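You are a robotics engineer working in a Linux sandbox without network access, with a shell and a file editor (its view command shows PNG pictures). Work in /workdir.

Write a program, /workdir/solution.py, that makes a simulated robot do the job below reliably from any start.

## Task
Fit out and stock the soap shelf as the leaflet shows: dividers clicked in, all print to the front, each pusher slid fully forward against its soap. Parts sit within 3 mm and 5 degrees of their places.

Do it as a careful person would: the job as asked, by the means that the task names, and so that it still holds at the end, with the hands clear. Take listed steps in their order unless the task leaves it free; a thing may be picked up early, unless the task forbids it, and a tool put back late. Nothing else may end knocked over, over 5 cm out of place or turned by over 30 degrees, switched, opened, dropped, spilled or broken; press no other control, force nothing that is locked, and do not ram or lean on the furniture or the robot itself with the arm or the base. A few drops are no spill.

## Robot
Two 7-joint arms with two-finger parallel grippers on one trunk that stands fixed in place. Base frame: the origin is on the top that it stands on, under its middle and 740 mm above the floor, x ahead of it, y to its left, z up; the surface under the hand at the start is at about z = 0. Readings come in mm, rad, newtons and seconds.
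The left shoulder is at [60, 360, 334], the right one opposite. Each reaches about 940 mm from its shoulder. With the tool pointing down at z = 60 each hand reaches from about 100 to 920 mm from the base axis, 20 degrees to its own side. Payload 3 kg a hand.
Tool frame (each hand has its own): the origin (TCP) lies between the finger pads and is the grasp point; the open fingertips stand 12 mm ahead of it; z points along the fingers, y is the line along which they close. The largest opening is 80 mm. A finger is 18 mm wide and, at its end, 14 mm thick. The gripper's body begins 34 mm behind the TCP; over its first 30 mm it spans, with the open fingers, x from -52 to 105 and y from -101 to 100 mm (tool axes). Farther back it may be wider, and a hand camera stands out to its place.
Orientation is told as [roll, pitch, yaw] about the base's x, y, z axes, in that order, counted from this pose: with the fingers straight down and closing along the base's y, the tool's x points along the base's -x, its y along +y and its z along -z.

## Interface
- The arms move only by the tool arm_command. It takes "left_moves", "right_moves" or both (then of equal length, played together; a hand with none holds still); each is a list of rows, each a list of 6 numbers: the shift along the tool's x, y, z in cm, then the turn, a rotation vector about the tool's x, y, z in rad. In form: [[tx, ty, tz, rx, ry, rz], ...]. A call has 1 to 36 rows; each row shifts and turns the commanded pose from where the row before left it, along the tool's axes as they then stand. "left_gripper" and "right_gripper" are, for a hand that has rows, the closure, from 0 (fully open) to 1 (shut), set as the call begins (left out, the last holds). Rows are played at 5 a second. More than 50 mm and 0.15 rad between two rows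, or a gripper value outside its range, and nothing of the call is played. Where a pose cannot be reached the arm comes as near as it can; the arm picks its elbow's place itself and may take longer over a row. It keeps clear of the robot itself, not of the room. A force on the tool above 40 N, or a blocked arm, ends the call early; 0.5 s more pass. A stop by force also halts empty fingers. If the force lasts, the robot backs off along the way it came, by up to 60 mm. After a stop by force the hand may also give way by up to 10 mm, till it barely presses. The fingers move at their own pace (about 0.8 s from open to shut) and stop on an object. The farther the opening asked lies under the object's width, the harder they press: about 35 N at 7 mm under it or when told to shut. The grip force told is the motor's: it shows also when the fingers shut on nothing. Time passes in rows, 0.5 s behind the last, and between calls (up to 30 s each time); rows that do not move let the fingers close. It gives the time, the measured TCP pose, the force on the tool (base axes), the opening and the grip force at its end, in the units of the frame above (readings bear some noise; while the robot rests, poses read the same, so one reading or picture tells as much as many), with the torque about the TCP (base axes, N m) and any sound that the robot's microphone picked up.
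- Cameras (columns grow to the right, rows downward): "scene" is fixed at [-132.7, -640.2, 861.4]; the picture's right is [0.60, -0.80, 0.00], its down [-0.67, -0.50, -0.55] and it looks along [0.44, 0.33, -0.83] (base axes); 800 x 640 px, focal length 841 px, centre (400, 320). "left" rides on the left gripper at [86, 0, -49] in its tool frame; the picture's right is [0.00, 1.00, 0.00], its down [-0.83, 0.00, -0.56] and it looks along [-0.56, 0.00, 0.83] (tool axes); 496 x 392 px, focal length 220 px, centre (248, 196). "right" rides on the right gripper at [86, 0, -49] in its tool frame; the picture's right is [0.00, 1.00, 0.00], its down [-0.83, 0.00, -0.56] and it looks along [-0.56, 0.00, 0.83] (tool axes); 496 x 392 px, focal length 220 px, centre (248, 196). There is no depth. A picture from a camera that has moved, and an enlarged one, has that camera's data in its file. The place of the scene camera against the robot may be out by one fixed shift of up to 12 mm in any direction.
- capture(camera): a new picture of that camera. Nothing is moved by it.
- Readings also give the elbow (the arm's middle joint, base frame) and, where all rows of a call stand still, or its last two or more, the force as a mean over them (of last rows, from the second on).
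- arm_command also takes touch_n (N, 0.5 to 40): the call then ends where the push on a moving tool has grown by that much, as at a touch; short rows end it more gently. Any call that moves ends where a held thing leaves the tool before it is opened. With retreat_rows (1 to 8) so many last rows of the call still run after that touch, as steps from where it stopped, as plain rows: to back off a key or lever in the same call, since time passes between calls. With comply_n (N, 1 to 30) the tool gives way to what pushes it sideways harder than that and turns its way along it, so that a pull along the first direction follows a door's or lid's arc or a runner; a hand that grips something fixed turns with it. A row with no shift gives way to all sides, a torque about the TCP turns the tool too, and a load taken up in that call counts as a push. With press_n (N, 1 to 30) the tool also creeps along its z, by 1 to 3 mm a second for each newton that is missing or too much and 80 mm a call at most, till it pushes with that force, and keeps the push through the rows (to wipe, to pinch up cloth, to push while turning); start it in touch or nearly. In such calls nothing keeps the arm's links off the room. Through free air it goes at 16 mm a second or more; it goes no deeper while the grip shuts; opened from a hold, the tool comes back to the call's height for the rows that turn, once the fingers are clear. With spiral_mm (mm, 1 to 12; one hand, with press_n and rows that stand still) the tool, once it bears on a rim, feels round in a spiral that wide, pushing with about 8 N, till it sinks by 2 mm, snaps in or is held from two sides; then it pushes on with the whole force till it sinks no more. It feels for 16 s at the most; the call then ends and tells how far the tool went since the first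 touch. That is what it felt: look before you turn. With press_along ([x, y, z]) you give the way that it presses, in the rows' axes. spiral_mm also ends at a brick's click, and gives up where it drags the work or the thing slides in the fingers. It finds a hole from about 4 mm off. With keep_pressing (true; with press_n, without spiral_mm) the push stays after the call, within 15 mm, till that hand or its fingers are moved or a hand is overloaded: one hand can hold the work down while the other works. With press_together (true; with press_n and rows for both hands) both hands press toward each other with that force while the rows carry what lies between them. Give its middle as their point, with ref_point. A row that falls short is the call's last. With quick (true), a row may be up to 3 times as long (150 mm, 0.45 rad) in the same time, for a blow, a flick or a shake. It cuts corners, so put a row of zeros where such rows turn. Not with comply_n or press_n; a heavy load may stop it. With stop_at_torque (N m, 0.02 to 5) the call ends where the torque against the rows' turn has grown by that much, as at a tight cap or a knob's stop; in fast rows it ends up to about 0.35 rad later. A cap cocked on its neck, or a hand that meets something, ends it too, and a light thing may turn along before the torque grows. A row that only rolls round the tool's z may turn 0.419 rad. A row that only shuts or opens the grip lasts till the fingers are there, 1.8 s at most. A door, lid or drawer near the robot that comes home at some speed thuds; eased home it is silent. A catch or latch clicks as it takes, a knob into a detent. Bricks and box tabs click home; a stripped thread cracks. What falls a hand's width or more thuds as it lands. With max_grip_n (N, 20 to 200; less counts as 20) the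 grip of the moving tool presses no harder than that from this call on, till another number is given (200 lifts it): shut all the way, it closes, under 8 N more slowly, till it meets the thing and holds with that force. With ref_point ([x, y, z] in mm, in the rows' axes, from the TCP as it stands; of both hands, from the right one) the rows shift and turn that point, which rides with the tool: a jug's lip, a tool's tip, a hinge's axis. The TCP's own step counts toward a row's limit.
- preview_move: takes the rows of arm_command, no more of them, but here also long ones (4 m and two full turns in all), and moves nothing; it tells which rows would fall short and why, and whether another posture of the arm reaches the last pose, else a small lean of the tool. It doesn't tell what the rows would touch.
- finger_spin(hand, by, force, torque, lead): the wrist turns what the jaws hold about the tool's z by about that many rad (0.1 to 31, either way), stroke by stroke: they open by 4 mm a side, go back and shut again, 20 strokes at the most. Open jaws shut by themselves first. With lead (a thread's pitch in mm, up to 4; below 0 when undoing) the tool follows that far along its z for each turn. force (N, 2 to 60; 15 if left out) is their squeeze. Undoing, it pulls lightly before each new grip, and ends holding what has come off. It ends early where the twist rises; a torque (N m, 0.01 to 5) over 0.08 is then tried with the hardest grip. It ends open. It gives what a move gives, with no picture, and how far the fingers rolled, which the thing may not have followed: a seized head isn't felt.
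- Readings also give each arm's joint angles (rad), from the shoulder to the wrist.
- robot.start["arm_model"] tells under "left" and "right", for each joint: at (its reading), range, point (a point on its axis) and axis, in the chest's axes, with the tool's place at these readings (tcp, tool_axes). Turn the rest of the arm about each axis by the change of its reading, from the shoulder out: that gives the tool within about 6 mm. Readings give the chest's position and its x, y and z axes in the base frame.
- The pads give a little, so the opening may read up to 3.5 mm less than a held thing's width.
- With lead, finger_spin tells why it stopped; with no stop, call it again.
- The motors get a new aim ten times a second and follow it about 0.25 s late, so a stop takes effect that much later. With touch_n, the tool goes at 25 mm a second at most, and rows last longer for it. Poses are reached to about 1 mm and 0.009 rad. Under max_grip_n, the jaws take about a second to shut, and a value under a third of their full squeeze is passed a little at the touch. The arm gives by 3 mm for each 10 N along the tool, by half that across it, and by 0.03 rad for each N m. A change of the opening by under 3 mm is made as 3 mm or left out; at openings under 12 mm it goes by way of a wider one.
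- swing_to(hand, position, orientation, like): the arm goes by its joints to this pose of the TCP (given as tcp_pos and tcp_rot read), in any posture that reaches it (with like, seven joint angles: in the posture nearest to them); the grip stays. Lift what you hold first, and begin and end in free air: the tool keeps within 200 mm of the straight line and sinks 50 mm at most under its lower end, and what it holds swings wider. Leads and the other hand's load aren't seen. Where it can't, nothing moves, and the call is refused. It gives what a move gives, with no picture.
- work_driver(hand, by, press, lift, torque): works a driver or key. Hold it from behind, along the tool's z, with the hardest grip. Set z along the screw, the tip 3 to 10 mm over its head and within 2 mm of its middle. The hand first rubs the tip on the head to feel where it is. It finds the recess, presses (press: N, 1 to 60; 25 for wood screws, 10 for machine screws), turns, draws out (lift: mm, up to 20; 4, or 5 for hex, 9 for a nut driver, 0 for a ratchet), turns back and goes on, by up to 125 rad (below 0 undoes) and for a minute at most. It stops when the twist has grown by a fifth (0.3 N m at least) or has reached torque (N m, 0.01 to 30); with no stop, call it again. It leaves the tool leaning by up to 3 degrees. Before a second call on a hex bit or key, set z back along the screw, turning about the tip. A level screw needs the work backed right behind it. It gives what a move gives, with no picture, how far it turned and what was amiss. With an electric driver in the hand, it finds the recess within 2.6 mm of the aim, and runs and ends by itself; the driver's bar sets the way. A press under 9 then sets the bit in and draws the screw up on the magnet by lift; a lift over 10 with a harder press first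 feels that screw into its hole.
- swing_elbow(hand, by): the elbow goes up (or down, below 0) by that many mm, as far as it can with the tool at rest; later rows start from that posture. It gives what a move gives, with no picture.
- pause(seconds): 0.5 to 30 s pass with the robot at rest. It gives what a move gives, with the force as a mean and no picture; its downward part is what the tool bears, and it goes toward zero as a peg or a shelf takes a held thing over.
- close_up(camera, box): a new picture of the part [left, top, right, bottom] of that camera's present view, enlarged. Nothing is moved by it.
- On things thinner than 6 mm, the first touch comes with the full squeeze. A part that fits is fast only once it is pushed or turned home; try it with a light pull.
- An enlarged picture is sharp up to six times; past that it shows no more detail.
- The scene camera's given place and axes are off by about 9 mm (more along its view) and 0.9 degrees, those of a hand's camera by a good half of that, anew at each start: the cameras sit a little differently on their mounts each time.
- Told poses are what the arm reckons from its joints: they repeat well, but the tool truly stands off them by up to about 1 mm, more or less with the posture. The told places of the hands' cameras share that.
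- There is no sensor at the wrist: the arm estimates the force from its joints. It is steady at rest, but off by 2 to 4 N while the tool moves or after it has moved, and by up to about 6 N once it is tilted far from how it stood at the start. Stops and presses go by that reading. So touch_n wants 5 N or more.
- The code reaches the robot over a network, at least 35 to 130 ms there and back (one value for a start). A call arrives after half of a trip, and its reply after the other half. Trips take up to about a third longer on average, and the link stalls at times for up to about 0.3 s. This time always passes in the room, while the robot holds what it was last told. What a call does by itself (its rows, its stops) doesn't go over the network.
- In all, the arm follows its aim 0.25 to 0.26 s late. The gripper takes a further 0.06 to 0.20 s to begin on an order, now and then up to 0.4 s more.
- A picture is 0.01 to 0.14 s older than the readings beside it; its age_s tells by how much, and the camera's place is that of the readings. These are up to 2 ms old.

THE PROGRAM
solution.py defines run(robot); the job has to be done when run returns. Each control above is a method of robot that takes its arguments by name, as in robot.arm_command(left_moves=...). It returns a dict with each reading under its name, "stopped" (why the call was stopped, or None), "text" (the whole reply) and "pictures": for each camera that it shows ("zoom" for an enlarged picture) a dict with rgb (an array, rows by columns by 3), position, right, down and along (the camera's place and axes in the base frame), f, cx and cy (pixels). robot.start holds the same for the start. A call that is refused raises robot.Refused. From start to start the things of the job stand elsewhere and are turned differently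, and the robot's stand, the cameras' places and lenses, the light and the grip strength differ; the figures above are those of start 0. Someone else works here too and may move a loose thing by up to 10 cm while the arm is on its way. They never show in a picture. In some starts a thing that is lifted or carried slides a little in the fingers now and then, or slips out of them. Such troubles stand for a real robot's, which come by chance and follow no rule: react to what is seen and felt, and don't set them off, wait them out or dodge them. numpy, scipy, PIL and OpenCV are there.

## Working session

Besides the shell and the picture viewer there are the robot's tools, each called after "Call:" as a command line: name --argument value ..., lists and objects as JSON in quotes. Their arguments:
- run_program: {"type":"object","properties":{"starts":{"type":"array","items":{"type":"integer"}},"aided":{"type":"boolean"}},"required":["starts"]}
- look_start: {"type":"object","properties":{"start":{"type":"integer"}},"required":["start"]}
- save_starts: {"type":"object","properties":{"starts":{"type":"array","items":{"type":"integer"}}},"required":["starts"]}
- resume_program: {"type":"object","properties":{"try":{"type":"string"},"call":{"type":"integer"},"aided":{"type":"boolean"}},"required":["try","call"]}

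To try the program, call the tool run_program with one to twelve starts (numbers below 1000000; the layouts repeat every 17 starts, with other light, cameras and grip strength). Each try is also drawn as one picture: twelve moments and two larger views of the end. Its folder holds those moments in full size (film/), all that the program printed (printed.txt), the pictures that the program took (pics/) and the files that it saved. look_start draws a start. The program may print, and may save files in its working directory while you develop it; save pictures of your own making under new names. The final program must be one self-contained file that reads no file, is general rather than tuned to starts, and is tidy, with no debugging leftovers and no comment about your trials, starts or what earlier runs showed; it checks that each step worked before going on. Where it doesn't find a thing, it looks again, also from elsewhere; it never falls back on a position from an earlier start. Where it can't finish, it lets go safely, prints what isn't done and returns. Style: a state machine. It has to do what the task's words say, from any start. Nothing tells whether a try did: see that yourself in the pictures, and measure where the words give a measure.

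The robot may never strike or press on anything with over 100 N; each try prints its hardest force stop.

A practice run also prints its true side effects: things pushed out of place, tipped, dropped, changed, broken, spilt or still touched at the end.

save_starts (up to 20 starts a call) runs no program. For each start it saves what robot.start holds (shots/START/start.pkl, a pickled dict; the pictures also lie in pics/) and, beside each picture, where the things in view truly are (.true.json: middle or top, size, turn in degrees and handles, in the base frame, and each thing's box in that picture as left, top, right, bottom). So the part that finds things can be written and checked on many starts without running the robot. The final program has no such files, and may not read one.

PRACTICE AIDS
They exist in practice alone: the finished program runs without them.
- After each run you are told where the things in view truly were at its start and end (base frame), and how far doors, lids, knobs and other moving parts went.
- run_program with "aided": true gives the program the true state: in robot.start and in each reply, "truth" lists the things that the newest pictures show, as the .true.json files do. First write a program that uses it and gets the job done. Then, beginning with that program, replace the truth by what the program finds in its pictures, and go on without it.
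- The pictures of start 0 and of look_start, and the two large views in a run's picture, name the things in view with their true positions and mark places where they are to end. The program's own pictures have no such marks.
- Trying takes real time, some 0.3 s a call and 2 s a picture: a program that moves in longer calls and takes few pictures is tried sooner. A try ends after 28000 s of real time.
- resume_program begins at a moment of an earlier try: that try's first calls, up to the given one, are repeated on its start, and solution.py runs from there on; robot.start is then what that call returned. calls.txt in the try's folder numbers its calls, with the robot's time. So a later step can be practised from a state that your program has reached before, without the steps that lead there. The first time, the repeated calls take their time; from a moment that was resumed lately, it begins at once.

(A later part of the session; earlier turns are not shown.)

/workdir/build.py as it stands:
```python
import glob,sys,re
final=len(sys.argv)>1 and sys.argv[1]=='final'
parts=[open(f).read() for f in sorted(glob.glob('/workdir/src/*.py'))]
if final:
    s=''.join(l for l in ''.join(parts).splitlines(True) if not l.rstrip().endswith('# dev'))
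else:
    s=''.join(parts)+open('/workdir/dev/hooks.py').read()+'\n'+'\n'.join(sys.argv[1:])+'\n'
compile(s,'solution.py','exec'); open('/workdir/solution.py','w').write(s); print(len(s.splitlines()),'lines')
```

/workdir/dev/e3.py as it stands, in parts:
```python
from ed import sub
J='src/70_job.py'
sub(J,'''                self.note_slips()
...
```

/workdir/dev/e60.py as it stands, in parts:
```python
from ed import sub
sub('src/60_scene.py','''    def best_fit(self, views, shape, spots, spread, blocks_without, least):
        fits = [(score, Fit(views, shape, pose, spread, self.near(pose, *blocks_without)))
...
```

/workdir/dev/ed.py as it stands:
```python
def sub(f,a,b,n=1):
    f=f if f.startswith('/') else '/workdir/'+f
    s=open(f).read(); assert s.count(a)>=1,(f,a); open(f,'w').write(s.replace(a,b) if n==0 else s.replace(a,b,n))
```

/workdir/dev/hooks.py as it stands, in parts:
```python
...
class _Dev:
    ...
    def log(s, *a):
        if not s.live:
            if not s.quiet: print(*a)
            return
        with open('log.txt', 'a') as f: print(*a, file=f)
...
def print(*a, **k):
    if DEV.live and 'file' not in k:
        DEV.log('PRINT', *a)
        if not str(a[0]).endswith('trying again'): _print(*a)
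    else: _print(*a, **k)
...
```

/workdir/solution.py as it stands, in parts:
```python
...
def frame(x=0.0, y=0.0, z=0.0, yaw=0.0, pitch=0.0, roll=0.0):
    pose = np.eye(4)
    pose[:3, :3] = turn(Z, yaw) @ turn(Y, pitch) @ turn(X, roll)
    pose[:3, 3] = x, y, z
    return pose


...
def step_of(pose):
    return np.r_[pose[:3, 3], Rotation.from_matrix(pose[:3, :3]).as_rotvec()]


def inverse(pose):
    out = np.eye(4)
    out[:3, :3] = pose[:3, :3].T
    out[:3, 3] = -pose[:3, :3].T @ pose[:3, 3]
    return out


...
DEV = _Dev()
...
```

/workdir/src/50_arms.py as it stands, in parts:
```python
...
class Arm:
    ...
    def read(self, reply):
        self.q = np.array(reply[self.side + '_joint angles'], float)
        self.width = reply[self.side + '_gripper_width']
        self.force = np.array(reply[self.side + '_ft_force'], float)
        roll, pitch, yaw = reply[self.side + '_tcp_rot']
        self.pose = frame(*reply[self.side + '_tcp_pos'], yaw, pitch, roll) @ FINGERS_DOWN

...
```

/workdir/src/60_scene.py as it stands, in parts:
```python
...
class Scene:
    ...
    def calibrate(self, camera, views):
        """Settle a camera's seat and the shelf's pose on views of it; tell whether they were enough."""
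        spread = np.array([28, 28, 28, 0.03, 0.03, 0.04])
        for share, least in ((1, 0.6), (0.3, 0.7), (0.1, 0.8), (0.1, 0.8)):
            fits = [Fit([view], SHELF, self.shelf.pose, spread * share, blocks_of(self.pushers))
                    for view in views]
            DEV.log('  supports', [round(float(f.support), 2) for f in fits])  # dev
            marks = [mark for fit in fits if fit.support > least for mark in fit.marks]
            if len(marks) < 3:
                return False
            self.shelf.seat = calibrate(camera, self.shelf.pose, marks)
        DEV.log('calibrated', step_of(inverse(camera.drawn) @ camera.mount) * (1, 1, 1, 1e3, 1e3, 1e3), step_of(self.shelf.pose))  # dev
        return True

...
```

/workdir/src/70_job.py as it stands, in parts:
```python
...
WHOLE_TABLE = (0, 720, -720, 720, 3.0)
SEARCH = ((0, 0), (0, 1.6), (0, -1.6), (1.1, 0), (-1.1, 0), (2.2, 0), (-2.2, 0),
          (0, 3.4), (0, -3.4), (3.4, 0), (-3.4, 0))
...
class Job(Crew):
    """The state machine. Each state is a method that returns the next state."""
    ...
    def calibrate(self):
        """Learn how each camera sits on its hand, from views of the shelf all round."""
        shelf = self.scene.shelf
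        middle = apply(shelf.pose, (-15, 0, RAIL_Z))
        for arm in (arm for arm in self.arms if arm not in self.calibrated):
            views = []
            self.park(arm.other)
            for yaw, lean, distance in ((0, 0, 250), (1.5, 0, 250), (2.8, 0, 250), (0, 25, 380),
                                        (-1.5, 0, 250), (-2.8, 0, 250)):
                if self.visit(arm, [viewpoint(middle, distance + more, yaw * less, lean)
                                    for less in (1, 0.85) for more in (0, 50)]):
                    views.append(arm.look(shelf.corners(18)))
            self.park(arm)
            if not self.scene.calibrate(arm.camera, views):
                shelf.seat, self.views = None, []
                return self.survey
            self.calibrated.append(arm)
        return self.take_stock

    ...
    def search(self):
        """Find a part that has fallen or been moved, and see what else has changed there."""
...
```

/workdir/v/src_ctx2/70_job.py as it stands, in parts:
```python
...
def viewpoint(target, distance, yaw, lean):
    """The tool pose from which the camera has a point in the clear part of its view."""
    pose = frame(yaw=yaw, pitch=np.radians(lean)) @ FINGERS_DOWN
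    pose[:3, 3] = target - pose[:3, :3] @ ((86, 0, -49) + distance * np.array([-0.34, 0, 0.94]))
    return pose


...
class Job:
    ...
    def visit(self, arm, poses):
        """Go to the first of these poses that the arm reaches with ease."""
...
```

View /workdir/v/a.png

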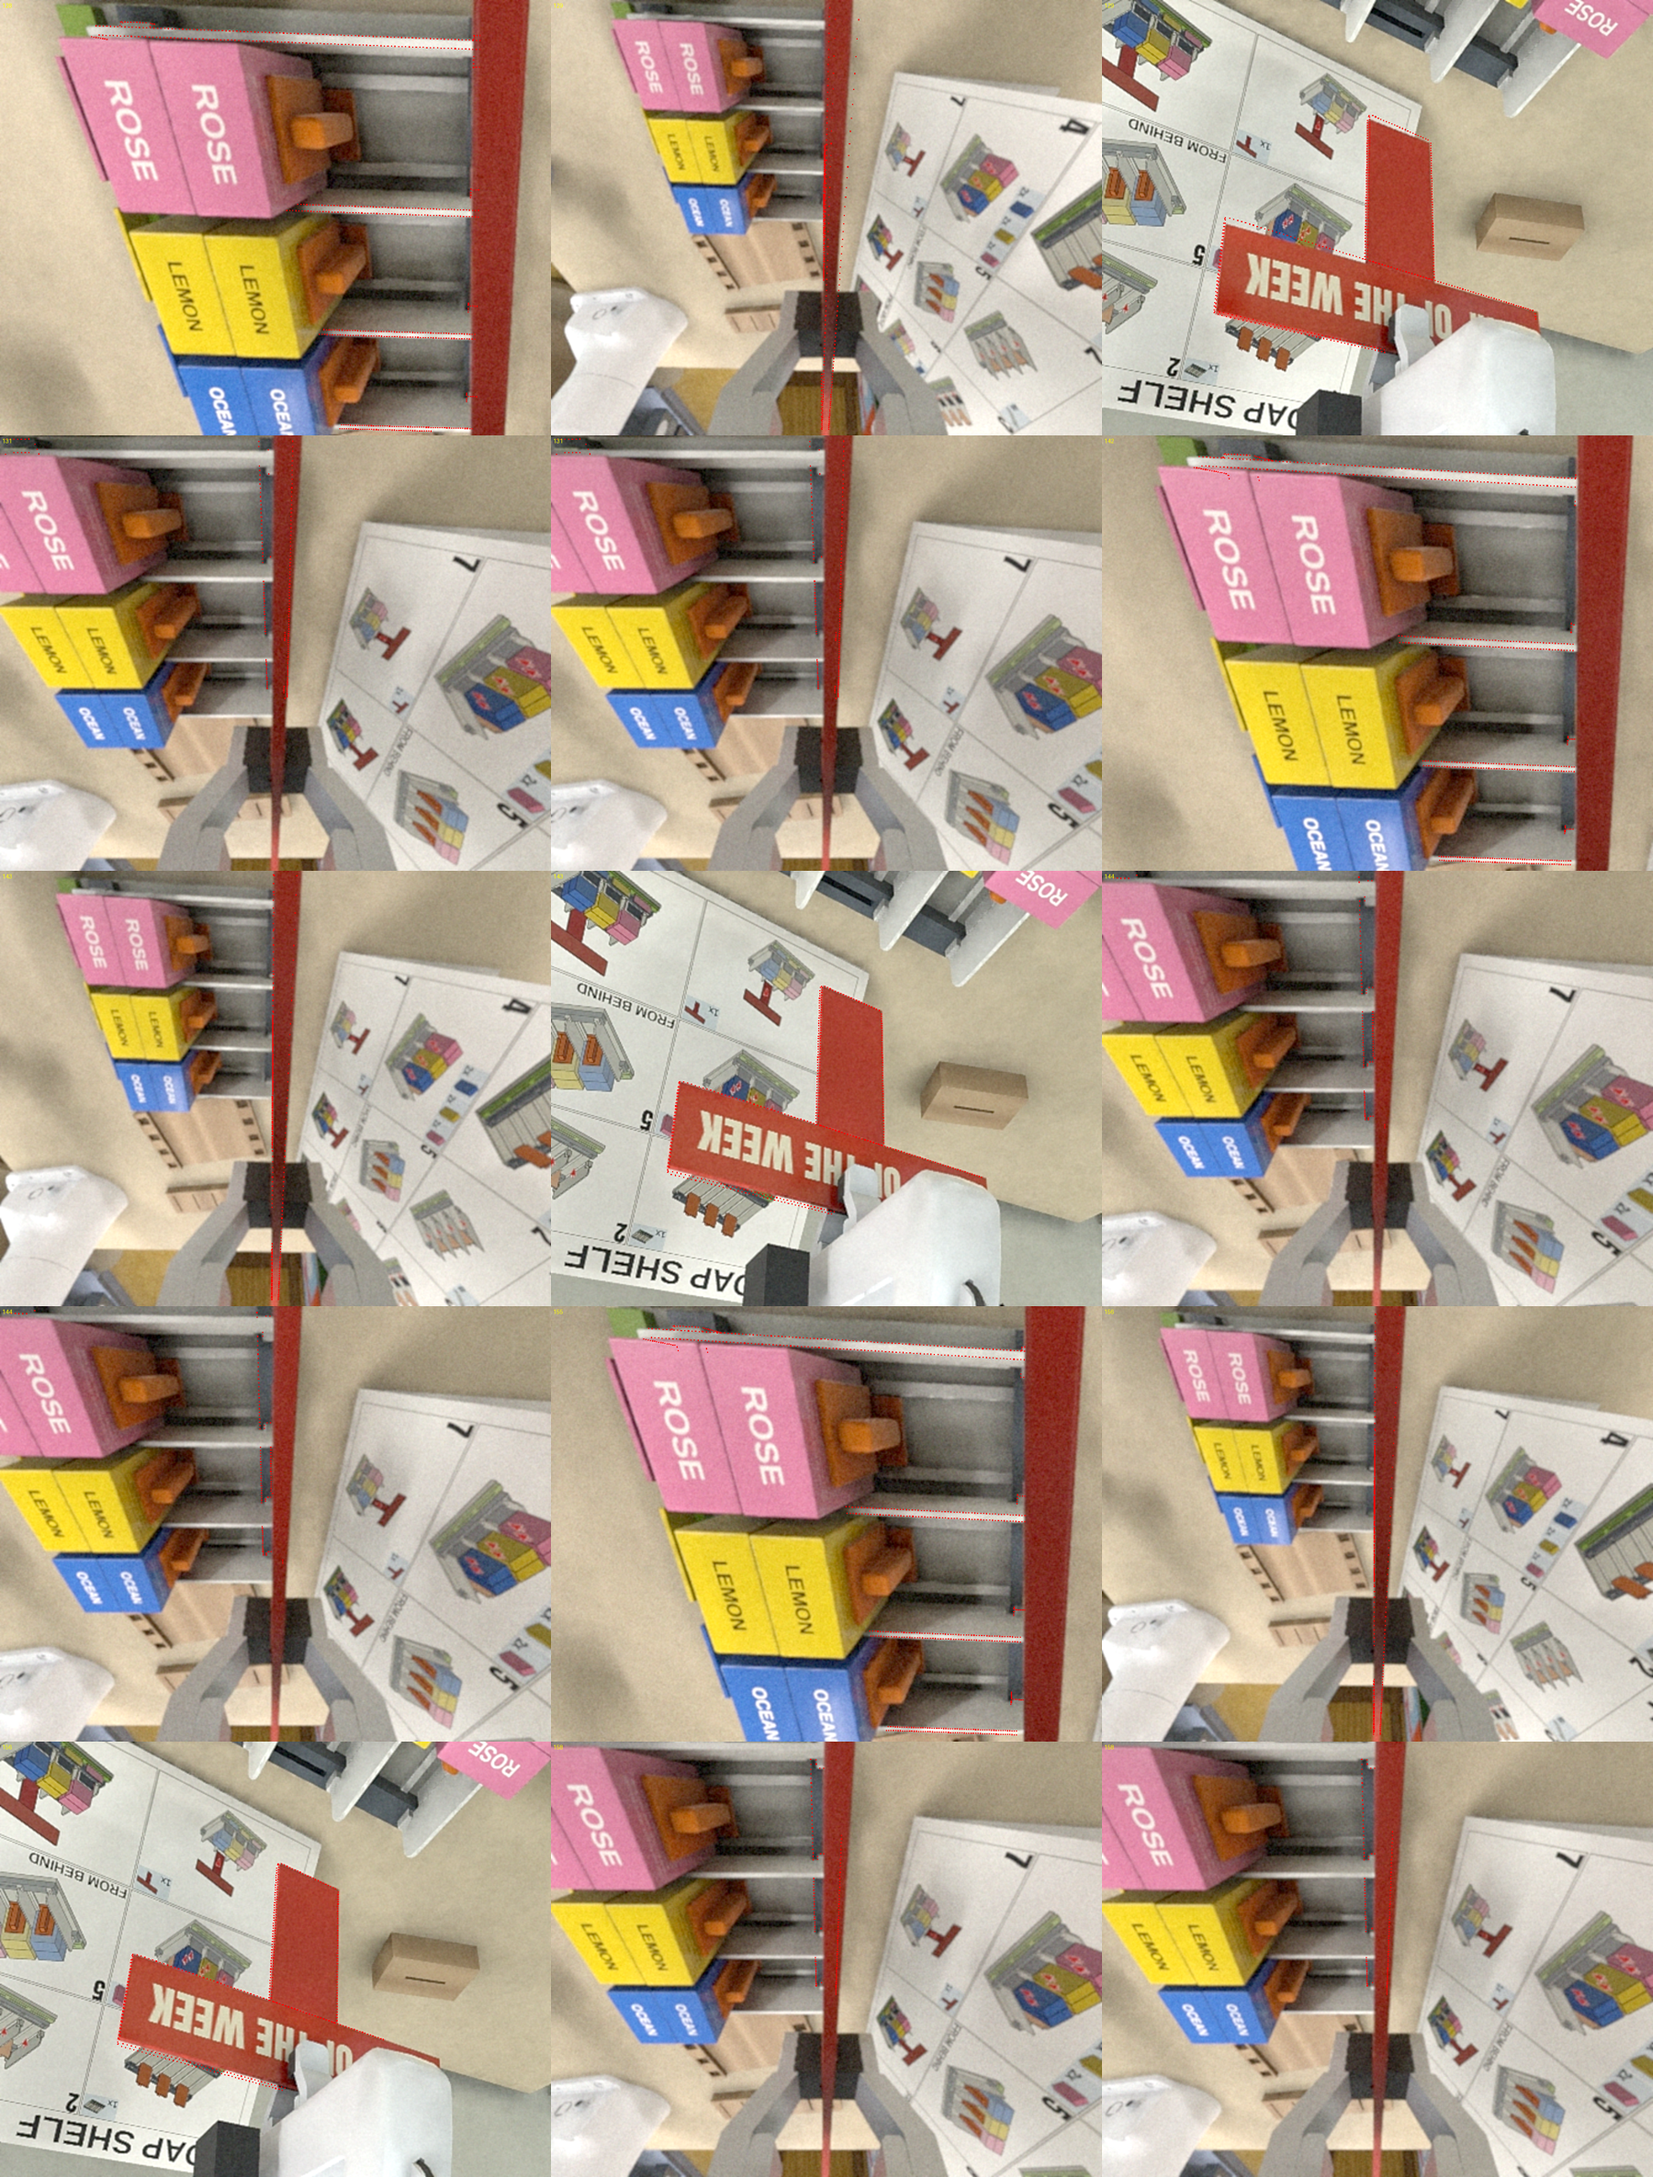

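```bash
cd /workdir; python3 - <<'EOF'
import glob,re,numpy as np
seen=set();A=[]
for d in sorted(glob.glob('/workdir/runs/04[5-9]*')+glob.glob('/workdir/runs/05*')):
    s=int(d.split('start')[-1])
    if s in seen: continue
    try: L=[l for l in open(d+'/log.txt',errors='ignore') if l.startswith('calibrated')]
    except: continue
    if len(L)<2: continue
    seen.add(s)
    v=[[float(x) for x in re.findall(r'-?\d+\.?\d*',l)] for l in L[-2:]]
    A.append(v)
    if max(abs(v[0][-1]),abs(v[1][-1]))>0.009: print(d[14:],v[0],v[1])
A=np.array(A);print(A.shape,A.std(0).round(2)[:,:6], np.unique(A[:,:,-1],return_counts=True))
EOF
grep -n "^def calibrate" -A42 src/40_vision.py; grep -n "^def viewpoint" -A10 src/*.py | cut -c1-150
```

```text
047_start1 [2.57, 1.39, -0.78, 5.87, -8.56, -5.72, 350.39, -50.23, -0.18, 0.0, 0.0, -0.0] [-0.46, -1.67, 12.25, 2.49, -8.89, -5.97, 350.85, -49.99, -0.2, 0.0, 0.0, -0.01]
048_start108 [-3.17, 4.87, -4.02, -2.32, -2.35, -7.37, 300.03, -200.76, -0.06, 0.0, 0.0, 0.0] [1.66, -4.68, -13.1, 6.1, -4.59, 8.55, 299.72, -199.49, -0.17, 0.0, 0.0, -0.01]
048_start109 [0.94, -3.03, -2.13, 0.91, 2.7, 1.3, 350.54, -149.98, -0.13, 0.0, 0.0, 0.0] [2.37, -0.49, 1.11, 8.55, 0.48, -6.51, 350.28, -150.43, -0.16, 0.0, 0.0, 0.01]
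048_start113 [-0.22, 1.68, 4.57, 11.98, -2.4, -3.71, 350.02, -49.72, -0.24, 0.0, 0.0, 0.0] [0.1, 1.15, -1.26, 10.95, 8.33, -5.3, 350.15, -50.2, -0.25, 0.0, 0.0, 0.01]
048_start114 [-0.06, 1.55, 1.59, -0.86, 1.03, -1.63, 350.26, -149.88, -0.09, 0.0, 0.0, -0.0] [4.0, -1.57, -3.29, -5.08, 0.84, -11.19, 349.06, -148.91, 0.01, 0.0, 0.0, 0.01]
048_start123 [-1.33, 7.63, -7.85, 2.84, 2.57, 0.11, 299.76, -199.55, -0.19, 0.0, 0.0, 0.0] [-8.49, -4.99, -1.94, 5.02, -1.79, -6.11, 299.85, -199.66, -0.2, 0.0, 0.0, -0.01]
049_start38 [0.2, 1.77, 1.08, 6.89, -0.55, 5.03, 300.38, -199.92, -0.22, 0.0, 0.0, -0.0] [-2.08, -0.33, 19.85, 1.1, -0.29, 0.97, 300.49, -199.68, -0.38, 0.0, 0.0, -0.01]
049_start39 [1.11, -1.83, 8.5, 6.85, 4.05, 4.22, 349.72, 150.04, -0.19, 0.0, 0.0, -0.0] [-3.46, 7.45, 7.9, 2.6, 0.1, -0.7, 349.17, 150.11, -0.17, 0.0, 0.0, 0.01]
049_start55 [3.49, 3.98, 2.25, 9.8, -0.88, -3.83, 299.64, -200.29, -0.3, 0.0, 0.0, -0.01] [-4.41, 2.36, 3.49, 9.43, -10.82, -8.39, 300.41, -200.06, -0.27, 0.0, 0.0, 0.0]
051_start200 [2.01, -0.46, -1.73, 12.32, -0.91, 0.41, 349.91, 50.02, -0.28, 0.0, 0.0, 0.0] [1.54, 2.26, -2.14, 1.35, 3.96, 0.29, 349.38, 50.1, -0.19, 0.0, 0.0, 0.01]
051_start201 [-0.2, -1.19, 6.21, -9.18, -1.73, 0.22, 350.31, 50.34, -0.1, 0.0, 0.0, 0.0] [2.59, 1.4, 1.64, 6.08, -5.24, 7.11, 350.5, 50.62, -0.16, 0.0, 0.0, 0.01]
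051_start202 [2.46, -3.06, -2.29, 0.44, -4.36, 0.62, 349.28, 0.0, -0.13, 0.0, 0.0, 0.01] [-0.88, 1.84, -5.26, -1.78, -7.09, -0.36, 349.6, -0.36, -0.1, 0.0, 0.0, 0.01]
051_start207 [1.6, 2.22, -7.33, 6.4, 4.2, 4.12, 350.15, -149.8, -0.09, 0.0, 0.0, 0.01] [1.51, -0.7, -2.08, 5.0, 5.93, -3.8, 350.44, -150.38, -0.08, 0.0, 0.0, -0.0]
051_start214 [-0.66, 2.44, -13.28, 3.39, -1.28, 2.66, 349.62, 49.96, -0.12, 0.0, 0.0, 0.01] [1.22, 1.27, 0.42, -9.23, -7.59, 0.59, 349.54, 49.9, -0.04, 0.0, 0.0, -0.0]
051_start215 [1.1, 5.14, 8.06, 10.03, 0.81, 3.15, 349.75, -49.66, -0.2, 0.0, 0.0, 0.01] [3.48, 5.11, -4.83, -4.42, 11.47, 3.15, 350.2, -50.03, -0.15, 0.0, 0.0, 0.0]
052_start300 [4.83, -0.1, 2.45, -5.15, -4.37, 1.02, 349.79, -50.74, -0.08, 0.0, 0.0, 0.01] [-4.53, -3.56, -13.24, 4.27, -1.86, -1.51, 349.74, -49.79, -0.03, 0.0, 0.0, 0.0]
052_start301 [2.88, 4.82, 7.23, 5.08, 2.27, -5.83, 350.44, -149.57, -0.17, 0.0, 0.0, 0.01] [5.99, -0.21, -7.26, 5.63, 7.64, -3.34, 350.0, -150.22, -0.19, 0.0, 0.0, 0.01]
052_start302 [0.02, 2.65, -13.08, -0.45, -0.71, 3.02, 350.57, 50.03, -0.13, 0.0, 0.0, -0.01] [-2.15, -2.21, 0.55, 7.29, 6.54, 0.2, 350.0, 50.59, -0.18, 0.0, 0.0, -0.0]
052_start303 [-2.86, -4.73, -6.44, -7.1, 4.07, 3.23, 348.46, 50.79, 0.11, 0.0, 0.0, 0.01] [-1.52, -3.65, -4.03, -2.49, -4.96, 1.55, 349.88, 50.58, -0.15, 0.0, 0.0, 0.0]
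052_start309 [-4.9, -4.21, -5.1, 2.77, -2.94, -1.04, 350.25, -150.16, -0.04, 0.0, 0.0, -0.01] [-0.49, 1.42, 3.98, 6.42, 0.29, 3.39, 350.32, -149.64, -0.21, 0.0, 0.0, 0.0]
054_start311 [-1.06, -0.36, -4.0, 7.94, -4.93, 2.79, 350.65, 150.68, -0.29, 0.0, 0.0, -0.01] [1.72, 1.8, 4.43, 11.86, -1.69, 4.58, 350.16, 150.4, -0.21, 0.0, 0.0, -0.0]
054_start316 [-4.2, -0.43, -11.02, 2.27, 2.2, 0.9, 350.43, 49.77, -0.2, 0.0, 0.0, 0.01] [1.97, 2.89, -1.4, 9.52, -4.2, -2.04, 350.01, 50.36, -0.38, 0.0, 0.0, 0.01]
054_start323 [-1.08, 0.5, 4.66, -1.74, 3.98, -4.9, 350.26, -149.84, -0.13, 0.0, 0.0, -0.01] [2.81, 2.9, 4.57, 5.4, -1.71, -3.68, 350.2, -149.74, -0.2, 0.0, 0.0, -0.01]
054_start325 [0.34, 9.84, -6.5, 17.24, -7.15, 20.18, 351.79, -151.05, -0.5, 0.0, 0.0, -0.02] [1.57, 1.5, -0.58, 9.1, 6.88, -2.24, 351.55, -150.89, -0.28, 0.0, 0.0, 0.0]
054_start329 [-2.48, 5.99, -5.75, -5.88, -3.01, 2.58, 299.67, -199.85, -0.16, 0.0, 0.0, -0.0] [-1.06, 4.59, 3.67, 3.81, -1.27, 7.31, 299.53, -200.06, -0.18, 0.0, 0.0, -0.01]
054_start344 [-4.39, 0.33, 8.7, 8.0, -0.45, 0.2, 300.3, -200.04, -0.15, 0.0, 0.0, -0.01] [-2.2, 4.0, -1.13, 3.98, -6.19, 0.86, 299.87, -198.89, -0.13, 0.0, 0.0, -0.0]
055_start401 [-3.06, 1.03, 1.98, -4.76, 5.61, 5.79, 349.51, 50.28, -0.1, 0.0, 0.0, 0.01] [-0.98, 3.82, -2.12, -6.28, -1.5, -4.26, 349.72, 50.01, -0.05, 0.0, 0.0, -0.0]
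055_start402 [-6.01, -1.71, -3.15, -4.85, 2.69, 9.26, 350.3, -50.25, -0.17, 0.0, 0.0, 0.01] [1.38, -0.34, 1.71, 0.78, -8.61, -0.28, 349.7, -49.93, 0.15, 0.0, 0.0, -0.01]
055_start403 [0.16, -0.08, -2.1, 8.69, -6.49, 0.29, 349.85, -149.45, -0.07, 0.0, 0.0, -0.0] [4.47, 4.22, 3.24, 2.38, 1.71, 2.73, 350.07, -149.34, -0.06, 0.0, 0.0, -0.01]
055_start405 [-2.9, 0.07, -1.95, 6.64, -1.22, -6.06, 350.11, 49.93, -0.25, 0.0, 0.0, 0.0] [-5.56, -3.81, -1.1, 5.41, 5.39, 3.77, 350.06, 49.8, -0.17, 0.0, 0.0, 0.01]
055_start406 [-1.25, 5.71, -5.17, 1.32, 4.85, 6.31, 350.04, 0.21, -0.19, 0.0, 0.0, 0.01] [1.44, -0.59, -6.95, 3.9, -1.55, -3.59, 350.3, 0.05, -0.08, 0.0, 0.0, -0.0]
055_start407 [-0.12, 5.66, 2.56, 1.03, 13.42, -10.76, 350.13, 149.54, -0.27, 0.0, 0.0, -0.01] [-0.3, 1.75, -3.91, 0.99, 0.11, -1.63, 349.73, 149.81, -0.12, 0.0, 0.0, -0.0]
057_start421 [-1.16, 5.32, 2.65, -3.08, -3.34, -5.87, 350.32, 50.08, -0.15, 0.0, 0.0, -0.01] [-0.34, 3.71, 9.86, -3.16, 8.26, -2.5, 349.34, 49.35, -0.3, 0.0, 0.0, 0.02]
057_start422 [1.64, 4.38, 0.66, 10.99, -8.0, 4.68, 350.46, 50.4, -0.26, 0.0, 0.0, -0.01] [4.67, 6.56, 5.57, -5.39, 2.1, 0.71, 350.03, 50.25, -0.18, 0.0, 0.0, -0.0]
057_start423 [2.13, 3.97, -0.24, -5.2, 5.75, 4.5, 349.27, 0.09, -0.06, 0.0, 0.0, -0.0] [-1.83, 0.8, 0.1, -1.45, -1.63, 0.84, 349.51, 0.49, -0.04, 0.0, 0.0, -0.01]
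057_start426 [-0.15, -4.04, -13.15, 1.92, -4.78, 4.5, 350.25, -50.04, -0.22, 0.0, 0.0, -0.0] [2.63, 2.19, 3.06, 7.03, 0.24, 3.36, 350.1, -49.96, -0.27, 0.0, 0.0, 0.01]
057_start429 [7.33, 5.1, -13.39, 8.93, -6.08, -3.55, 300.03, -199.76, -0.14, 0.0, 0.0, 0.01] [-0.16, 0.37, -2.28, -2.44, 6.46, 1.45, 299.66, -200.36, -0.13, 0.0, 0.0, -0.01]
057_start430 [-4.13, 1.55, -10.02, 7.54, 0.63, -2.65, 350.23, 150.29, -0.25, 0.0, 0.0, -0.01] [-2.9, 7.18, 1.93, -5.04, 1.18, -4.39, 350.5, 150.27, -0.03, 0.0, 0.0, 0.0]
057_start431 [-2.02, -3.11, 8.87, 1.25, 0.71, 2.1, 299.94, -199.82, 0.06, 0.0, 0.0, 0.0] [0.58, 6.47, -1.64, 3.83, 0.73, -3.1, 299.86, -199.97, -0.2, 0.0, 0.0, 0.01]
(75, 2, 12) [[3.08 3.41 5.96 5.74 5.15 4.48]
 [2.8  3.07 5.99 5.09 5.83 4.38]] (array([-0.02, -0.01,  0.  ,  0.01,  0.02]), array([  1,  20, 104,  24,   1]))
365:def calibrate(camera, shelf, marks):
366-    """Settle the camera's seat and the shelf's pose on edge marks from several hand poses."""
367-    spread = np.array([5, 5, 12, 0.01, 0.01, 0.01, 30, 30, 0.3, 0.2])
368-
369-    def errors(x):
370-        camera.mount = camera.drawn @ nudge(x[:6])
371-        pose = shelf @ frame(*x[6:])
372-        return np.concatenate([((pixels - view.project(apply(pose, points))[0]) * across).sum(1)
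373-                               for view, points, across, pixels in marks])
374-
375-    x = np.r_[step_of(inverse(camera.drawn) @ camera.mount), 0, 0, -shelf[2, 3], 0]
376-    shelf, x[8] = raised(shelf, -shelf[2, 3]), 0
377-    for _ in range(3):
378-        error = errors(x)
379-        jacobian = np.column_stack([(error - errors(x + d)) / 1e-4 for d in np.eye(10) * 1e-4])
380-        x += robust_step(jacobian / 3, error / 3, spread, x, floor=0.6)
381-    camera.mount = camera.drawn @ nudge(x[:6])
382-    return shelf @ frame(*x[6:])
383-
384-
385-FRONT = frame(pitch=-np.pi / 2)
386-PRINTS = {   # the middle of the telling part of the print, facing along z, and its half sizes
387-    BOX: (frame(z=BOX.height), 9, 23),
388-    TICKET: (frame(-1.5, -13, 22) @ FRONT, 8, 10.5),
389-    SIGN: (frame(-1.5, 0, 129) @ FRONT, 11, 80),
390-}
391-
392-
393-def word_picture(flavour):
394-    ink = np.zeros((80, 400), np.uint8)
395-    cv2.putText(ink, flavour.upper(), (10, 60), cv2.FONT_HERSHEY_DUPLEX, 2, 255, 7)
396-    left, top, width, height = cv2.boundingRect(ink)
397-    word = np.float32(ink[top:top + height, left:left + width]) * (-1 if flavour == 'lemon' else 1)
398-    return cv2.GaussianBlur(cv2.resize(word, (68, 15), interpolation=cv2.INTER_AREA), (0, 0), 0.9)
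399-
400-
401-def read_print(views, part, pose, blocks):
402-    """How well the pictures show a part's print as it would be at this pose; NaN if out of sight.
403-
404-    A box is known by the name on its top, a ticket by its white label, the sign by its letters.
405-    """
406-    middle, height, width = PRINTS[part.shape]
407-    face, scores = pose @ middle, []
src/65_plans.py:289:def viewpoint(target, distance, yaw, lean):
src/65_plans.py-290-    """The tool pose from which the camera has a point in the clear part of its view."""
src/65_plans.py-291-    pose = frame(yaw=yaw, pitch=np.radians(lean)) @ FINGERS_DOWN
src/65_plans.py-292-    pose[:3, 3] = target - pose[:3, :3] @ ((86, 0, -49) + distance * np.array([-0.34, 0, 0.94]))
src/65_plans.py-293-    return pose
src/65_plans.py-294-
src/65_plans.py-295-
src/65_plans.py-296-def meetings(giver, tools, things):
src/65_plans.py-297-    """Poses of a held part at which the other hand can come to one of these tool poses on it.
src/65_plans.py-298-
src/65_plans.py-299-    Each is given as the giver's posture and pose and that tool pose, the most comfortable first.
```

```bash
cd /workdir/dev; python3 - <<'EOF'
from ed import sub
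sub('src/70_job.py', '''            for yaw, lean, distance in ((0, 0, 250), (1.5, 0, 250), (2.8, 0, 250), (0, 25, 380),
                                        (-1.5, 0, 250), (-2.8, 0, 250)):
                if self.visit(arm, [viewpoint(middle, distance + more, yaw * less, lean)
                                    for less in (1, 0.85) for more in (0, 50)]):
''', '''            for yaw, lean, distance, aside in CALIBRATION:
                if self.visit(arm, [viewpoint(middle, distance + more, yaw * less, lean) @ frame(y=y)
                                    for y in (aside, 0) for less in (1, 0.85) for more in (0, 50)]):
                    DEV.log('   view', yaw, (inverse(arm.pose) @ frame(*middle))[:3, 3])  # dev
''')
sub('src/70_job.py', '''SEARCH = (''', '''CALIBRATION = ((0, 0, 250, 90), (1.5, 0, 250, -90), (2.8, 0, 250, 90),     # yaw, lean, distance, side step
               (0, 25, 380, -90), (-1.5, 0, 250, -90), (-2.8, 0, 250, 90))
SEARCH = (''')
sub('src/60_scene.py', "step_of(self.shelf.pose))  # dev", "step_of(self.shelf.pose) * (1, 1, 1, 1e3, 1e3, 1e3))  # dev")
EOF
cd /workdir; cat > dev/calonly.txt <<'EOF'
Job.take_stock = lambda self: None
DEV.verdict = lambda job: None
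EOF
python3 build.py "$(cat dev/calonly.txt)"; tail -5 solution.py
```

```text
2922 lines
Grip.__getattr__ = _old_grip

Job.take_stock = lambda self: None
DEV.verdict = lambda job: None
```

Call:
run_program --starts '[421,325,402,429,407,301]' --aided true

```text
start 421: the program ran to its end; ended at 106 s after 80 calls; force stops 0; side effects: none; picture: runs/059_start421/film.png
truly, at the start (base frame, mm): front stop middle [364.0, -342.0, 27.0], turned -81.0 degrees; rose soap ticket middle [285.0, -355.0, 21.0], turned -81.0 degrees; rose soap box middle [269.0, 407.0, 44.0], turned -32.0 degrees; front stop middle [404.0, -335.0, 27.0], turned -81.0 degrees; lemon soap ticket middle [325.0, -348.0, 21.0], turned -81.0 degrees; lemon soap box middle [388.0, 246.0, 44.0], turned -172.0 degrees; lemon soap box middle [241.0, 312.0, 44.0], turned 116.0 degrees; front stop middle [443.0, -328.0, 27.0], turned -81.0 degrees; ocean soap ticket middle [246.0, -361.0, 21.0], turned -81.0 degrees; ocean soap box middle [164.0, 219.0, 44.0], turned 73.0 degrees; ocean soap box middle [431.0, 468.0, 44.0], turned -39.0 degrees; offer sign middle [583.0, 295.0, 82.0], turned -74.0 degrees; divider middle [307.0, -119.0, 30.0], turned -75.0 degrees; divider middle [316.0, -154.0, 30.0], turned -75.0 degrees; divider middle [326.0, -189.0, 30.0], turned -75.0 degrees; divider middle [335.0, -224.0, 30.0], turned -75.0 degrees
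truly, at the end (base frame, mm): front stop middle [364.0, -342.0, 27.0], turned -81.0 degrees; rose soap ticket middle [285.0, -355.0, 21.0], turned -81.0 degrees; rose soap box middle [56.0, 208.0, 44.0], turned -166.0 degrees; rose soap box middle [269.0, 407.0, 44.0], turned -32.0 degrees; front stop middle [404.0, -335.0, 27.0], turned -81.0 degrees; lemon soap ticket middle [325.0, -348.0, 21.0], turned -81.0 degrees; lemon soap box middle [388.0, 246.0, 44.0], turned -172.0 degrees; lemon soap box middle [241.0, 312.0, 44.0], turned 116.0 degrees; front stop middle [443.0, -328.0, 27.0], turned -81.0 degrees; ocean soap ticket middle [246.0, -361.0, 21.0], turned -81.0 degrees; ocean soap box middle [164.0, 219.0, 44.0], turned 73.0 degrees; ocean soap box middle [431.0, 468.0, 44.0], turned -39.0 degrees; offer sign middle [583.0, 295.0, 82.0], turned -74.0 degrees; divider middle [307.0, -119.0, 30.0], turned -75.0 degrees; divider middle [316.0, -154.0, 30.0], turned -75.0 degrees; divider middle [326.0, -189.0, 30.0], turned -75.0 degrees

start 325: the program ran to its end; ended at 112 s after 83 calls; force stops 0; side effects: none; picture: runs/059_start325/film.png
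truly, at the start (base frame, mm): front stop middle [344.0, -533.0, 27.0], turned -83.0 degrees; rose soap ticket middle [265.0, -542.0, 21.0], turned -83.0 degrees; rose soap box middle [271.0, 154.0, 44.0], turned 141.0 degrees; rose soap box middle [92.0, 58.0, 44.0], turned 6.0 degrees; front stop middle [384.0, -528.0, 27.0], turned -83.0 degrees; lemon soap ticket middle [304.0, -538.0, 21.0], turned -83.0 degrees; lemon soap box middle [551.0, 92.0, 44.0], turned -23.0 degrees; lemon soap box middle [159.0, 181.0, 44.0], turned -73.0 degrees; front stop middle [423.0, -523.0, 27.0], turned -83.0 degrees; ocean soap ticket middle [225.0, -547.0, 21.0], turned -83.0 degrees; offer sign middle [435.0, 105.0, 82.0], turned -101.0 degrees; divider middle [310.0, -310.0, 30.0], turned -94.0 degrees; divider middle [308.0, -345.0, 30.0], turned -94.0 degrees; divider middle [305.0, -381.0, 30.0], turned -94.0 degrees; divider middle [302.0, -417.0, 30.0], turned -94.0 degrees; leaflet middle [597.0, -196.0, 133.0], turned -85.0 degrees
truly, at the end (base frame, mm): front stop middle [344.0, -533.0, 27.0], turned -83.0 degrees; rose soap ticket middle [265.0, -542.0, 21.0], turned -83.0 degrees; rose soap box middle [271.0, 154.0, 44.0], turned 141.0 degrees; rose soap box middle [92.0, 58.0, 44.0], turned 6.0 degrees; front stop middle [384.0, -528.0, 27.0], turned -83.0 degrees; lemon soap ticket middle [304.0, -538.0, 21.0], turned -83.0 degrees; lemon soap box middle [551.0, 92.0, 44.0], turned -23.0 degrees; lemon soap box middle [159.0, 181.0, 44.0], turned -73.0 degrees; front stop middle [423.0, -523.0, 27.0], turned -83.0 degrees; ocean soap ticket middle [225.0, -547.0, 21.0], turned -83.0 degrees; ocean soap box middle [405.0, 345.0, 44.0], turned -48.0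 degrees; ocean soap box middle [102.0, -69.0, 44.0], turned 146.0 degrees; offer sign middle [435.0, 105.0, 82.0], turned -101.0 degrees; divider middle [310.0, -310.0, 30.0], turned -94.0 degrees; divider middle [308.0, -345.0, 30.0], turned -94.0 degrees; divider middle [305.0, -381.0, 30.0], turned -94.0 degrees

start 402: the program ran to its end; ended at 104 s after 82 calls; force stops 0; side effects: none; picture: runs/059_start402/film.png
truly, at the start (base frame, mm): front stop middle [336.0, -451.0, 27.0], turned -73.0 degrees; rose soap ticket middle [260.0, -474.0, 21.0], turned -73.0 degrees; rose soap box middle [69.0, 210.0, 44.0], turned -87.0 degrees; rose soap box middle [608.0, 273.0, 44.0], turned -175.0 degrees; front stop middle [375.0, -439.0, 27.0], turned -73.0 degrees; lemon soap ticket middle [298.0, -462.0, 21.0], turned -73.0 degrees; lemon soap box middle [328.0, 134.0, 44.0], turned -165.0 degrees; lemon soap box middle [535.0, 193.0, 44.0], turned -83.0 degrees; front stop middle [413.0, -428.0, 27.0], turned -73.0 degrees; ocean soap ticket middle [221.0, -485.0, 21.0], turned -73.0 degrees; ocean soap box middle [206.0, 174.0, 44.0], turned 156.0 degrees; ocean soap box middle [290.0, 438.0, 44.0], turned -69.0 degrees; offer sign middle [429.0, 249.0, 82.0], turned -89.0 degrees; divider middle [330.0, -231.0, 30.0], turned -96.0 degrees; divider middle [326.0, -266.0, 30.0], turned -96.0 degrees; divider middle [322.0, -302.0, 30.0], turned -96.0 degrees
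truly, at the end (base frame, mm): front stop middle [336.0, -451.0, 27.0], turned -73.0 degrees; rose soap ticket middle [260.0, -474.0, 21.0], turned -73.0 degrees; rose soap box middle [69.0, 210.0, 44.0], turned -87.0 degrees; rose soap box middle [608.0, 273.0, 44.0], turned -175.0 degrees; front stop middle [375.0, -439.0, 27.0], turned -73.0 degrees; lemon soap ticket middle [298.0, -462.0, 21.0], turned -73.0 degrees; lemon soap box middle [328.0, 134.0, 44.0], turned -165.0 degrees; lemon soap box middle [535.0, 193.0, 44.0], turned -83.0 degrees; front stop middle [413.0, -428.0, 27.0], turned -73.0 degrees; ocean soap ticket middle [221.0, -485.0, 21.0], turned -73.0 degrees; ocean soap box middle [206.0, 174.0, 44.0], turned 156.0 degrees; ocean soap box middle [290.0, 438.0, 44.0], turned -69.0 degrees; offer sign middle [429.0, 249.0, 82.0], turned -89.0 degrees; divider middle [330.0, -231.0, 30.0], turned -96.0 degrees; divider middle [326.0, -266.0, 30.0], turned -96.0 degrees; divider middle [322.0, -302.0, 30.0], turned -96.0 degrees

start 429: the program ran to its end; ended at 105 s after 84 calls; force stops 0; side effects: none; picture: runs/059_start429/film.png
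truly, at the start (base frame, mm): front stop middle [273.0, -568.0, 27.0], turned -94.0 degrees; rose soap ticket middle [193.0, -563.0, 21.0], turned -94.0 degrees; rose soap box middle [448.0, -151.0, 44.0], turned 131.0 degrees; front stop middle [313.0, -571.0, 27.0], turned -94.0 degrees; lemon soap ticket middle [233.0, -566.0, 21.0], turned -94.0 degrees; lemon soap box middle [174.0, 104.0, 44.0], turned -87.0 degrees; lemon soap box middle [282.0, 248.0, 44.0], turned 13.0 degrees; front stop middle [353.0, -574.0, 27.0], turned -94.0 degrees; ocean soap ticket middle [153.0, -560.0, 21.0], turned -94.0 degrees; ocean soap box middle [197.0, 178.0, 44.0], turned -162.0 degrees; ocean soap box middle [410.0, 244.0, 44.0], turned 101.0 degrees; offer sign middle [423.0, 81.0, 82.0], turned -97.0 degrees; divider middle [343.0, -366.0, 30.0], turned -99.0 degrees; divider middle [338.0, -401.0, 30.0], turned -99.0 degrees; divider middle [332.0, -437.0, 30.0], turned -99.0 degrees; divider middle [327.0, -472.0, 30.0], turned -99.0 degrees
truly, at the end (base frame, mm): front stop middle [273.0, -568.0, 27.0], turned -94.0 degrees; rose soap ticket middle [193.0, -563.0, 21.0], turned -94.0 degrees; rose soap box middle [94.0, -22.0, 44.0], turned -69.0 degrees; rose soap box middle [448.0, -151.0, 44.0], turned 131.0 degrees; front stop middle [313.0, -571.0, 27.0], turned -94.0 degrees; lemon soap ticket middle [233.0, -566.0, 21.0], turned -94.0 degrees; lemon soap box middle [174.0, 104.0, 44.0], turned -87.0 degrees; lemon soap box middle [282.0, 248.0, 44.0], turned 13.0 degrees; front stop middle [353.0, -574.0, 27.0], turned -94.0 degrees; ocean soap ticket middle [153.0, -560.0, 21.0], turned -94.0 degrees; ocean soap box middle [197.0, 178.0, 44.0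], turned -162.0 degrees; ocean soap box middle [410.0, 244.0, 44.0], turned 101.0 degrees; offer sign middle [423.0, 81.0, 82.0], turned -97.0 degrees; divider middle [343.0, -366.0, 30.0], turned -99.0 degrees; divider middle [338.0, -401.0, 30.0], turned -99.0 degrees; divider middle [332.0, -437.0, 30.0], turned -99.0 degrees

start 407: the program ran to its end; ended at 106 s after 83 calls; force stops 0; side effects: none; picture: runs/059_start407/film.png
truly, at the start (base frame, mm): front stop middle [338.0, -241.0, 27.0], turned -96.0 degrees; rose soap ticket middle [259.0, -233.0, 21.0], turned -96.0 degrees; rose soap box middle [307.0, 527.0, 44.0], turned -30.0 degrees; front stop middle [378.0, -245.0, 27.0], turned -96.0 degrees; lemon soap ticket middle [298.0, -237.0, 21.0], turned -96.0 degrees; lemon soap box middle [271.0, 427.0, 44.0], turned 128.0 degrees; lemon soap box middle [232.0, 316.0, 44.0], turned 32.0 degrees; front stop middle [418.0, -249.0, 27.0], turned -96.0 degrees; ocean soap ticket middle [219.0, -229.0, 21.0], turned -96.0 degrees; ocean soap box middle [404.0, 317.0, 44.0], turned -131.0 degrees; ocean soap box middle [531.0, 450.0, 44.0], turned -24.0 degrees; offer sign middle [449.0, 474.0, 82.0], turned -92.0 degrees; divider middle [318.0, -39.0, 30.0], turned -90.0 degrees; divider middle [318.0, -75.0, 30.0], turned -90.0 degrees; divider middle [318.0, -111.0, 30.0], turned -90.0 degrees; divider middle [318.0, -147.0, 30.0], turned -90.0 degrees
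truly, at the end (base frame, mm): front stop middle [338.0, -241.0, 27.0], turned -96.0 degrees; rose soap ticket middle [259.0, -233.0, 21.0], turned -96.0 degrees; rose soap box middle [307.0, 527.0, 44.0], turned -30.0 degrees; rose soap box middle [122.0, 154.0, 44.0], turned 170.0 degrees; front stop middle [378.0, -245.0, 27.0], turned -96.0 degrees; lemon soap ticket middle [298.0, -237.0, 21.0], turned -96.0 degrees; lemon soap box middle [271.0, 427.0, 44.0], turned 128.0 degrees; lemon soap box middle [232.0, 316.0, 44.0], turned 32.0 degrees; front stop middle [418.0, -249.0, 27.0], turned -96.0 degrees; ocean soap ticket middle [219.0, -229.0, 21.0], turned -96.0 degrees; ocean soap box middle [404.0, 317.0, 44.0], turned -131.0 degrees; ocean soap box middle [531.0, 450.0, 44.0], turned -24.0 degrees; offer sign middle [449.0, 474.0, 82.0], turned -92.0 degrees; divider middle [318.0, -39.0, 30.0], turned -90.0 degrees; divider middle [318.0, -75.0, 30.0], turned -90.0 degrees; divider middle [318.0, -111.0, 30.0], turned -90.0 degrees

start 301: the program ran to its end; ended at 102 s after 82 calls; force stops 0; side effects: none; picture: runs/059_start301/film.png
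truly, at the start (base frame, mm): front stop middle [320.0, -568.0, 27.0], turned -103.0 degrees; rose soap ticket middle [242.0, -550.0, 21.0], turned -103.0 degrees; rose soap box middle [567.0, 177.0, 44.0], turned 30.0 degrees; rose soap box middle [279.0, 89.0, 44.0], turned 62.0 degrees; front stop middle [359.0, -577.0, 27.0], turned -103.0 degrees; lemon soap ticket middle [281.0, -559.0, 21.0], turned -103.0 degrees; lemon soap box middle [482.0, 75.0, 44.0], turned 3.0 degrees; front stop middle [398.0, -586.0, 27.0], turned -103.0 degrees; ocean soap ticket middle [203.0, -541.0, 21.0], turned -103.0 degrees; ocean soap box middle [291.0, 342.0, 44.0], turned -10.0 degrees; offer sign middle [428.0, 172.0, 82.0], turned -91.0 degrees; divider middle [292.0, -318.0, 30.0], turned -102.0 degrees; divider middle [284.0, -353.0, 30.0], turned -102.0 degrees; divider middle [276.0, -388.0, 30.0], turned -102.0 degrees; divider middle [268.0, -423.0, 30.0], turned -102.0 degrees; left pusher middle [407.0, -84.0, 44.0], slid to -0.0 (shut 0.0, open 118.0)
truly, at the end (base frame, mm): front stop middle [320.0, -568.0, 27.0], turned -103.0 degrees; rose soap ticket middle [242.0, -550.0, 21.0], turned -103.0 degrees; rose soap box middle [567.0, 177.0, 44.0], turned 30.0 degrees; rose soap box middle [279.0, 89.0, 44.0], turned 62.0 degrees; front stop middle [359.0, -577.0, 27.0], turned -103.0 degrees; lemon soap ticket middle [281.0, -559.0, 21.0], turned -103.0 degrees; lemon soap box middle [113.0, 177.0, 44.0], turned -11.0 degrees; lemon soap box middle [482.0, 75.0, 44.0], turned 3.0 degrees; front stop middle [398.0, -586.0, 27.0], turned -103.0 degrees; ocean soap ticket middle [203.0, -541.0, 21.0], turned -103.0 degrees; ocean soap box middle [291.0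, 342.0, 44.0], turned -10.0 degrees; ocean soap box middle [197.0, 8.0, 44.0], turned -18.0 degrees; offer sign middle [428.0, 172.0, 82.0], turned -91.0 degrees; divider middle [292.0, -318.0, 30.0], turned -102.0 degrees; divider middle [284.0, -353.0, 30.0], turned -102.0 degrees; divider middle [276.0, -388.0, 30.0], turned -102.0 degrees
truly, parts that move: left pusher slides from 0 (shut) to 118 (open) mm: -0 at the start, -0 to -0 on the way, -0 at the end
```

```bash
cd /workdir; for d in runs/059*; do echo $d; grep -a "calibrated" $d/log.txt | cut -c1-150; grep -a supports $d/log.txt | sed -n '4p;8p'; grep -a "   view" $d/log.txt | awk '{printf "%s ", $0}' | sed 's/  */ /g' | grep -o "\[[^]]*\]" | awk '{gsub(/[][]/,""); printf "%.0f ", $2}'; echo; done
```

```text
runs/059_start301
calibrated [ 2.94  3.91  6.99  2.46  0.79 -4.51] [ 350.44 -149.55   -0.15    0.      0.      2.99]
calibrated [ 6.91 -0.46 -7.49  4.36  3.35  1.05] [ 350.01 -150.5    -0.24    0.      0.     -0.45]
  supports [0.99, 0.98, 0.99, 0.97, 0.99, 0.98]
  supports [0.98, 0.97, 0.98, 0.97, 0.99, 0.99]
-90 89 -90 92 90 -89 -90 90 -89 91 89 -90 
runs/059_start325
calibrated [-2.04  8.9  -7.05 12.59  8.8   1.42] [ 352.04 -150.78   -0.34    0.      0.      2.18]
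calibrated [ 2.31  0.3  -0.96  4.95  3.73  0.64] [ 351.51 -150.76   -0.1     0.      0.      0.11]
  supports [1.0, 0.98, 0.88, 0.98, 0.96, 0.93]
  supports [0.99, 0.99, 0.98, 0.97, 0.98, 0.97]
-91 89 -91 90 90 -90 -89 90 -90 90 90 -90 
runs/059_start402
calibrated [-5.91 -2.09 -3.14 -5.72  2.27 11.85] [350.2  -50.27  -0.09   0.     0.     3.12]
calibrated [ 1.28  0.02  2.11  1.83 -7.34 -4.32] [349.72 -49.85   0.04   0.     0.    -0.35]
  supports [0.98, 0.97, 0.99, 0.98, 0.95, 0.96]
  supports [0.95, 0.97, 0.99, 0.97, 0.98, 0.93]
-91 90 -90 91 90 -90 -91 89 -90 90 90 -90 
runs/059_start407
calibrated [  0.06   4.22   1.86  -4.54  15.39 -21.32] [350.08 149.69  -0.13   0.     0.     1.22]
calibrated [-0.43  2.33 -3.52  4.13  2.14 -6.71] [349.6  149.9   -0.27   0.     0.     3.6 ]
  supports [0.98, 0.98, 0.99, 0.99, 0.99, 0.98]
  supports [0.98, 0.99, 0.99, 0.98, 0.97, 0.97]
-90 90 -90 90 90 -90 -89 90 -90 90 90 -90 
runs/059_start421
calibrated [ -1.44   5.32   2.84  -3.21   2.11 -18.14] [350.19  50.6   -0.24   0.     0.     1.87]
calibrated [-2.42  2.18  8.96 -9.98  6.18  9.77] [350.21  48.3    0.04   0.     0.     5.45]
  supports [0.96, 0.94, 0.97, 0.97, 0.95, 0.97]
  supports [0.99, 0.99, 0.97, 0.98, 0.98, 0.96]
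-90 90 -90 91 90 -90 -90 90 -90 91 90 -90 
runs/059_start429
calibrated [  8.49   4.49 -13.03   7.02 -10.8    0.04] [ 300.23 -200.03   -0.21    0.      0.      2.87]
calibrated [ 0.22 -0.35 -2.63 -4.67  7.8  -6.86] [ 299.64 -200.14   -0.07    0.      0.      3.12]
  supports [0.99, 0.99, 0.96, 0.99, 0.99, 0.96]
  supports [0.98, 0.97, 0.99, 0.99, 0.99, 0.97]
-90 90 0 89 -0 -88 -90 90 -0 90 -0 -91 
```

```bash
cd /workdir; python3 - <<'EOF'
import glob,re,numpy as np,collections
R=collections.defaultdict(list)
for d in sorted(glob.glob('/workdir/runs/04[5-9]*')+glob.glob('/workdir/runs/05[1-7]*')):
    try: L=open(d+'/log.txt',errors='ignore').read().split('\n')
    except: continue
    C=[[float(x) for x in re.findall(r'-?\d+\.?\d*',l)] for l in L if l.startswith('calibrated')]
    if len(C)!=2: continue
    arm=None; H=collections.defaultdict(list)
    for l in L:
        m=re.match(r'\s+(glide|swing) ([lr])',l)
        if m and m.group(1)=='glide': arm=m.group(2)
        m=re.search(r'held divider sup ([\d.]+) n \d+ d \[.*?\] \[(.*?)\]',l)
        if m and float(m.group(1))>.8: H[arm].append(float(m.group(2).split()[2]))
    for a,v in H.items():
        if len(v)>2:
            R[C[a=='r'][-1]].append(round(max(v[:2]+[np.median(v)],key=abs),1))
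            if abs(C[a=='r'][-1])>.015 or '407' in d or '421' in d: print(d[14:],a,C[a=='r'][-1],v[:8])
for k in sorted(R): print(k,len(R[k]),np.percentile(R[k],[10,50,90]).round(1))
EOF
```

```text
054_start325 l -0.02 [-16.7, -16.9, -18.3, -1.7, -17.8, -17.7, -16.0, -12.5]
055_start407 r -0.0 [-2.0, -2.5, -1.3, -3.6, -4.0, -1.5]
055_start407 l -0.01 [-7.7, -5.8, -6.2, -6.6, -6.7, -6.1]
057_start421 l -0.01 [-11.6, -8.6, -11.0, -12.3, -10.9, -12.5, -11.2, -10.7]
-0.02 1 [-16.9 -16.9 -16.9]
-0.01 15 [-12.1  -8.3  -4.5]
0.0 77 [-4.9 -0.9  4.7]
0.01 16 [5.1 7.7 9.4]
```

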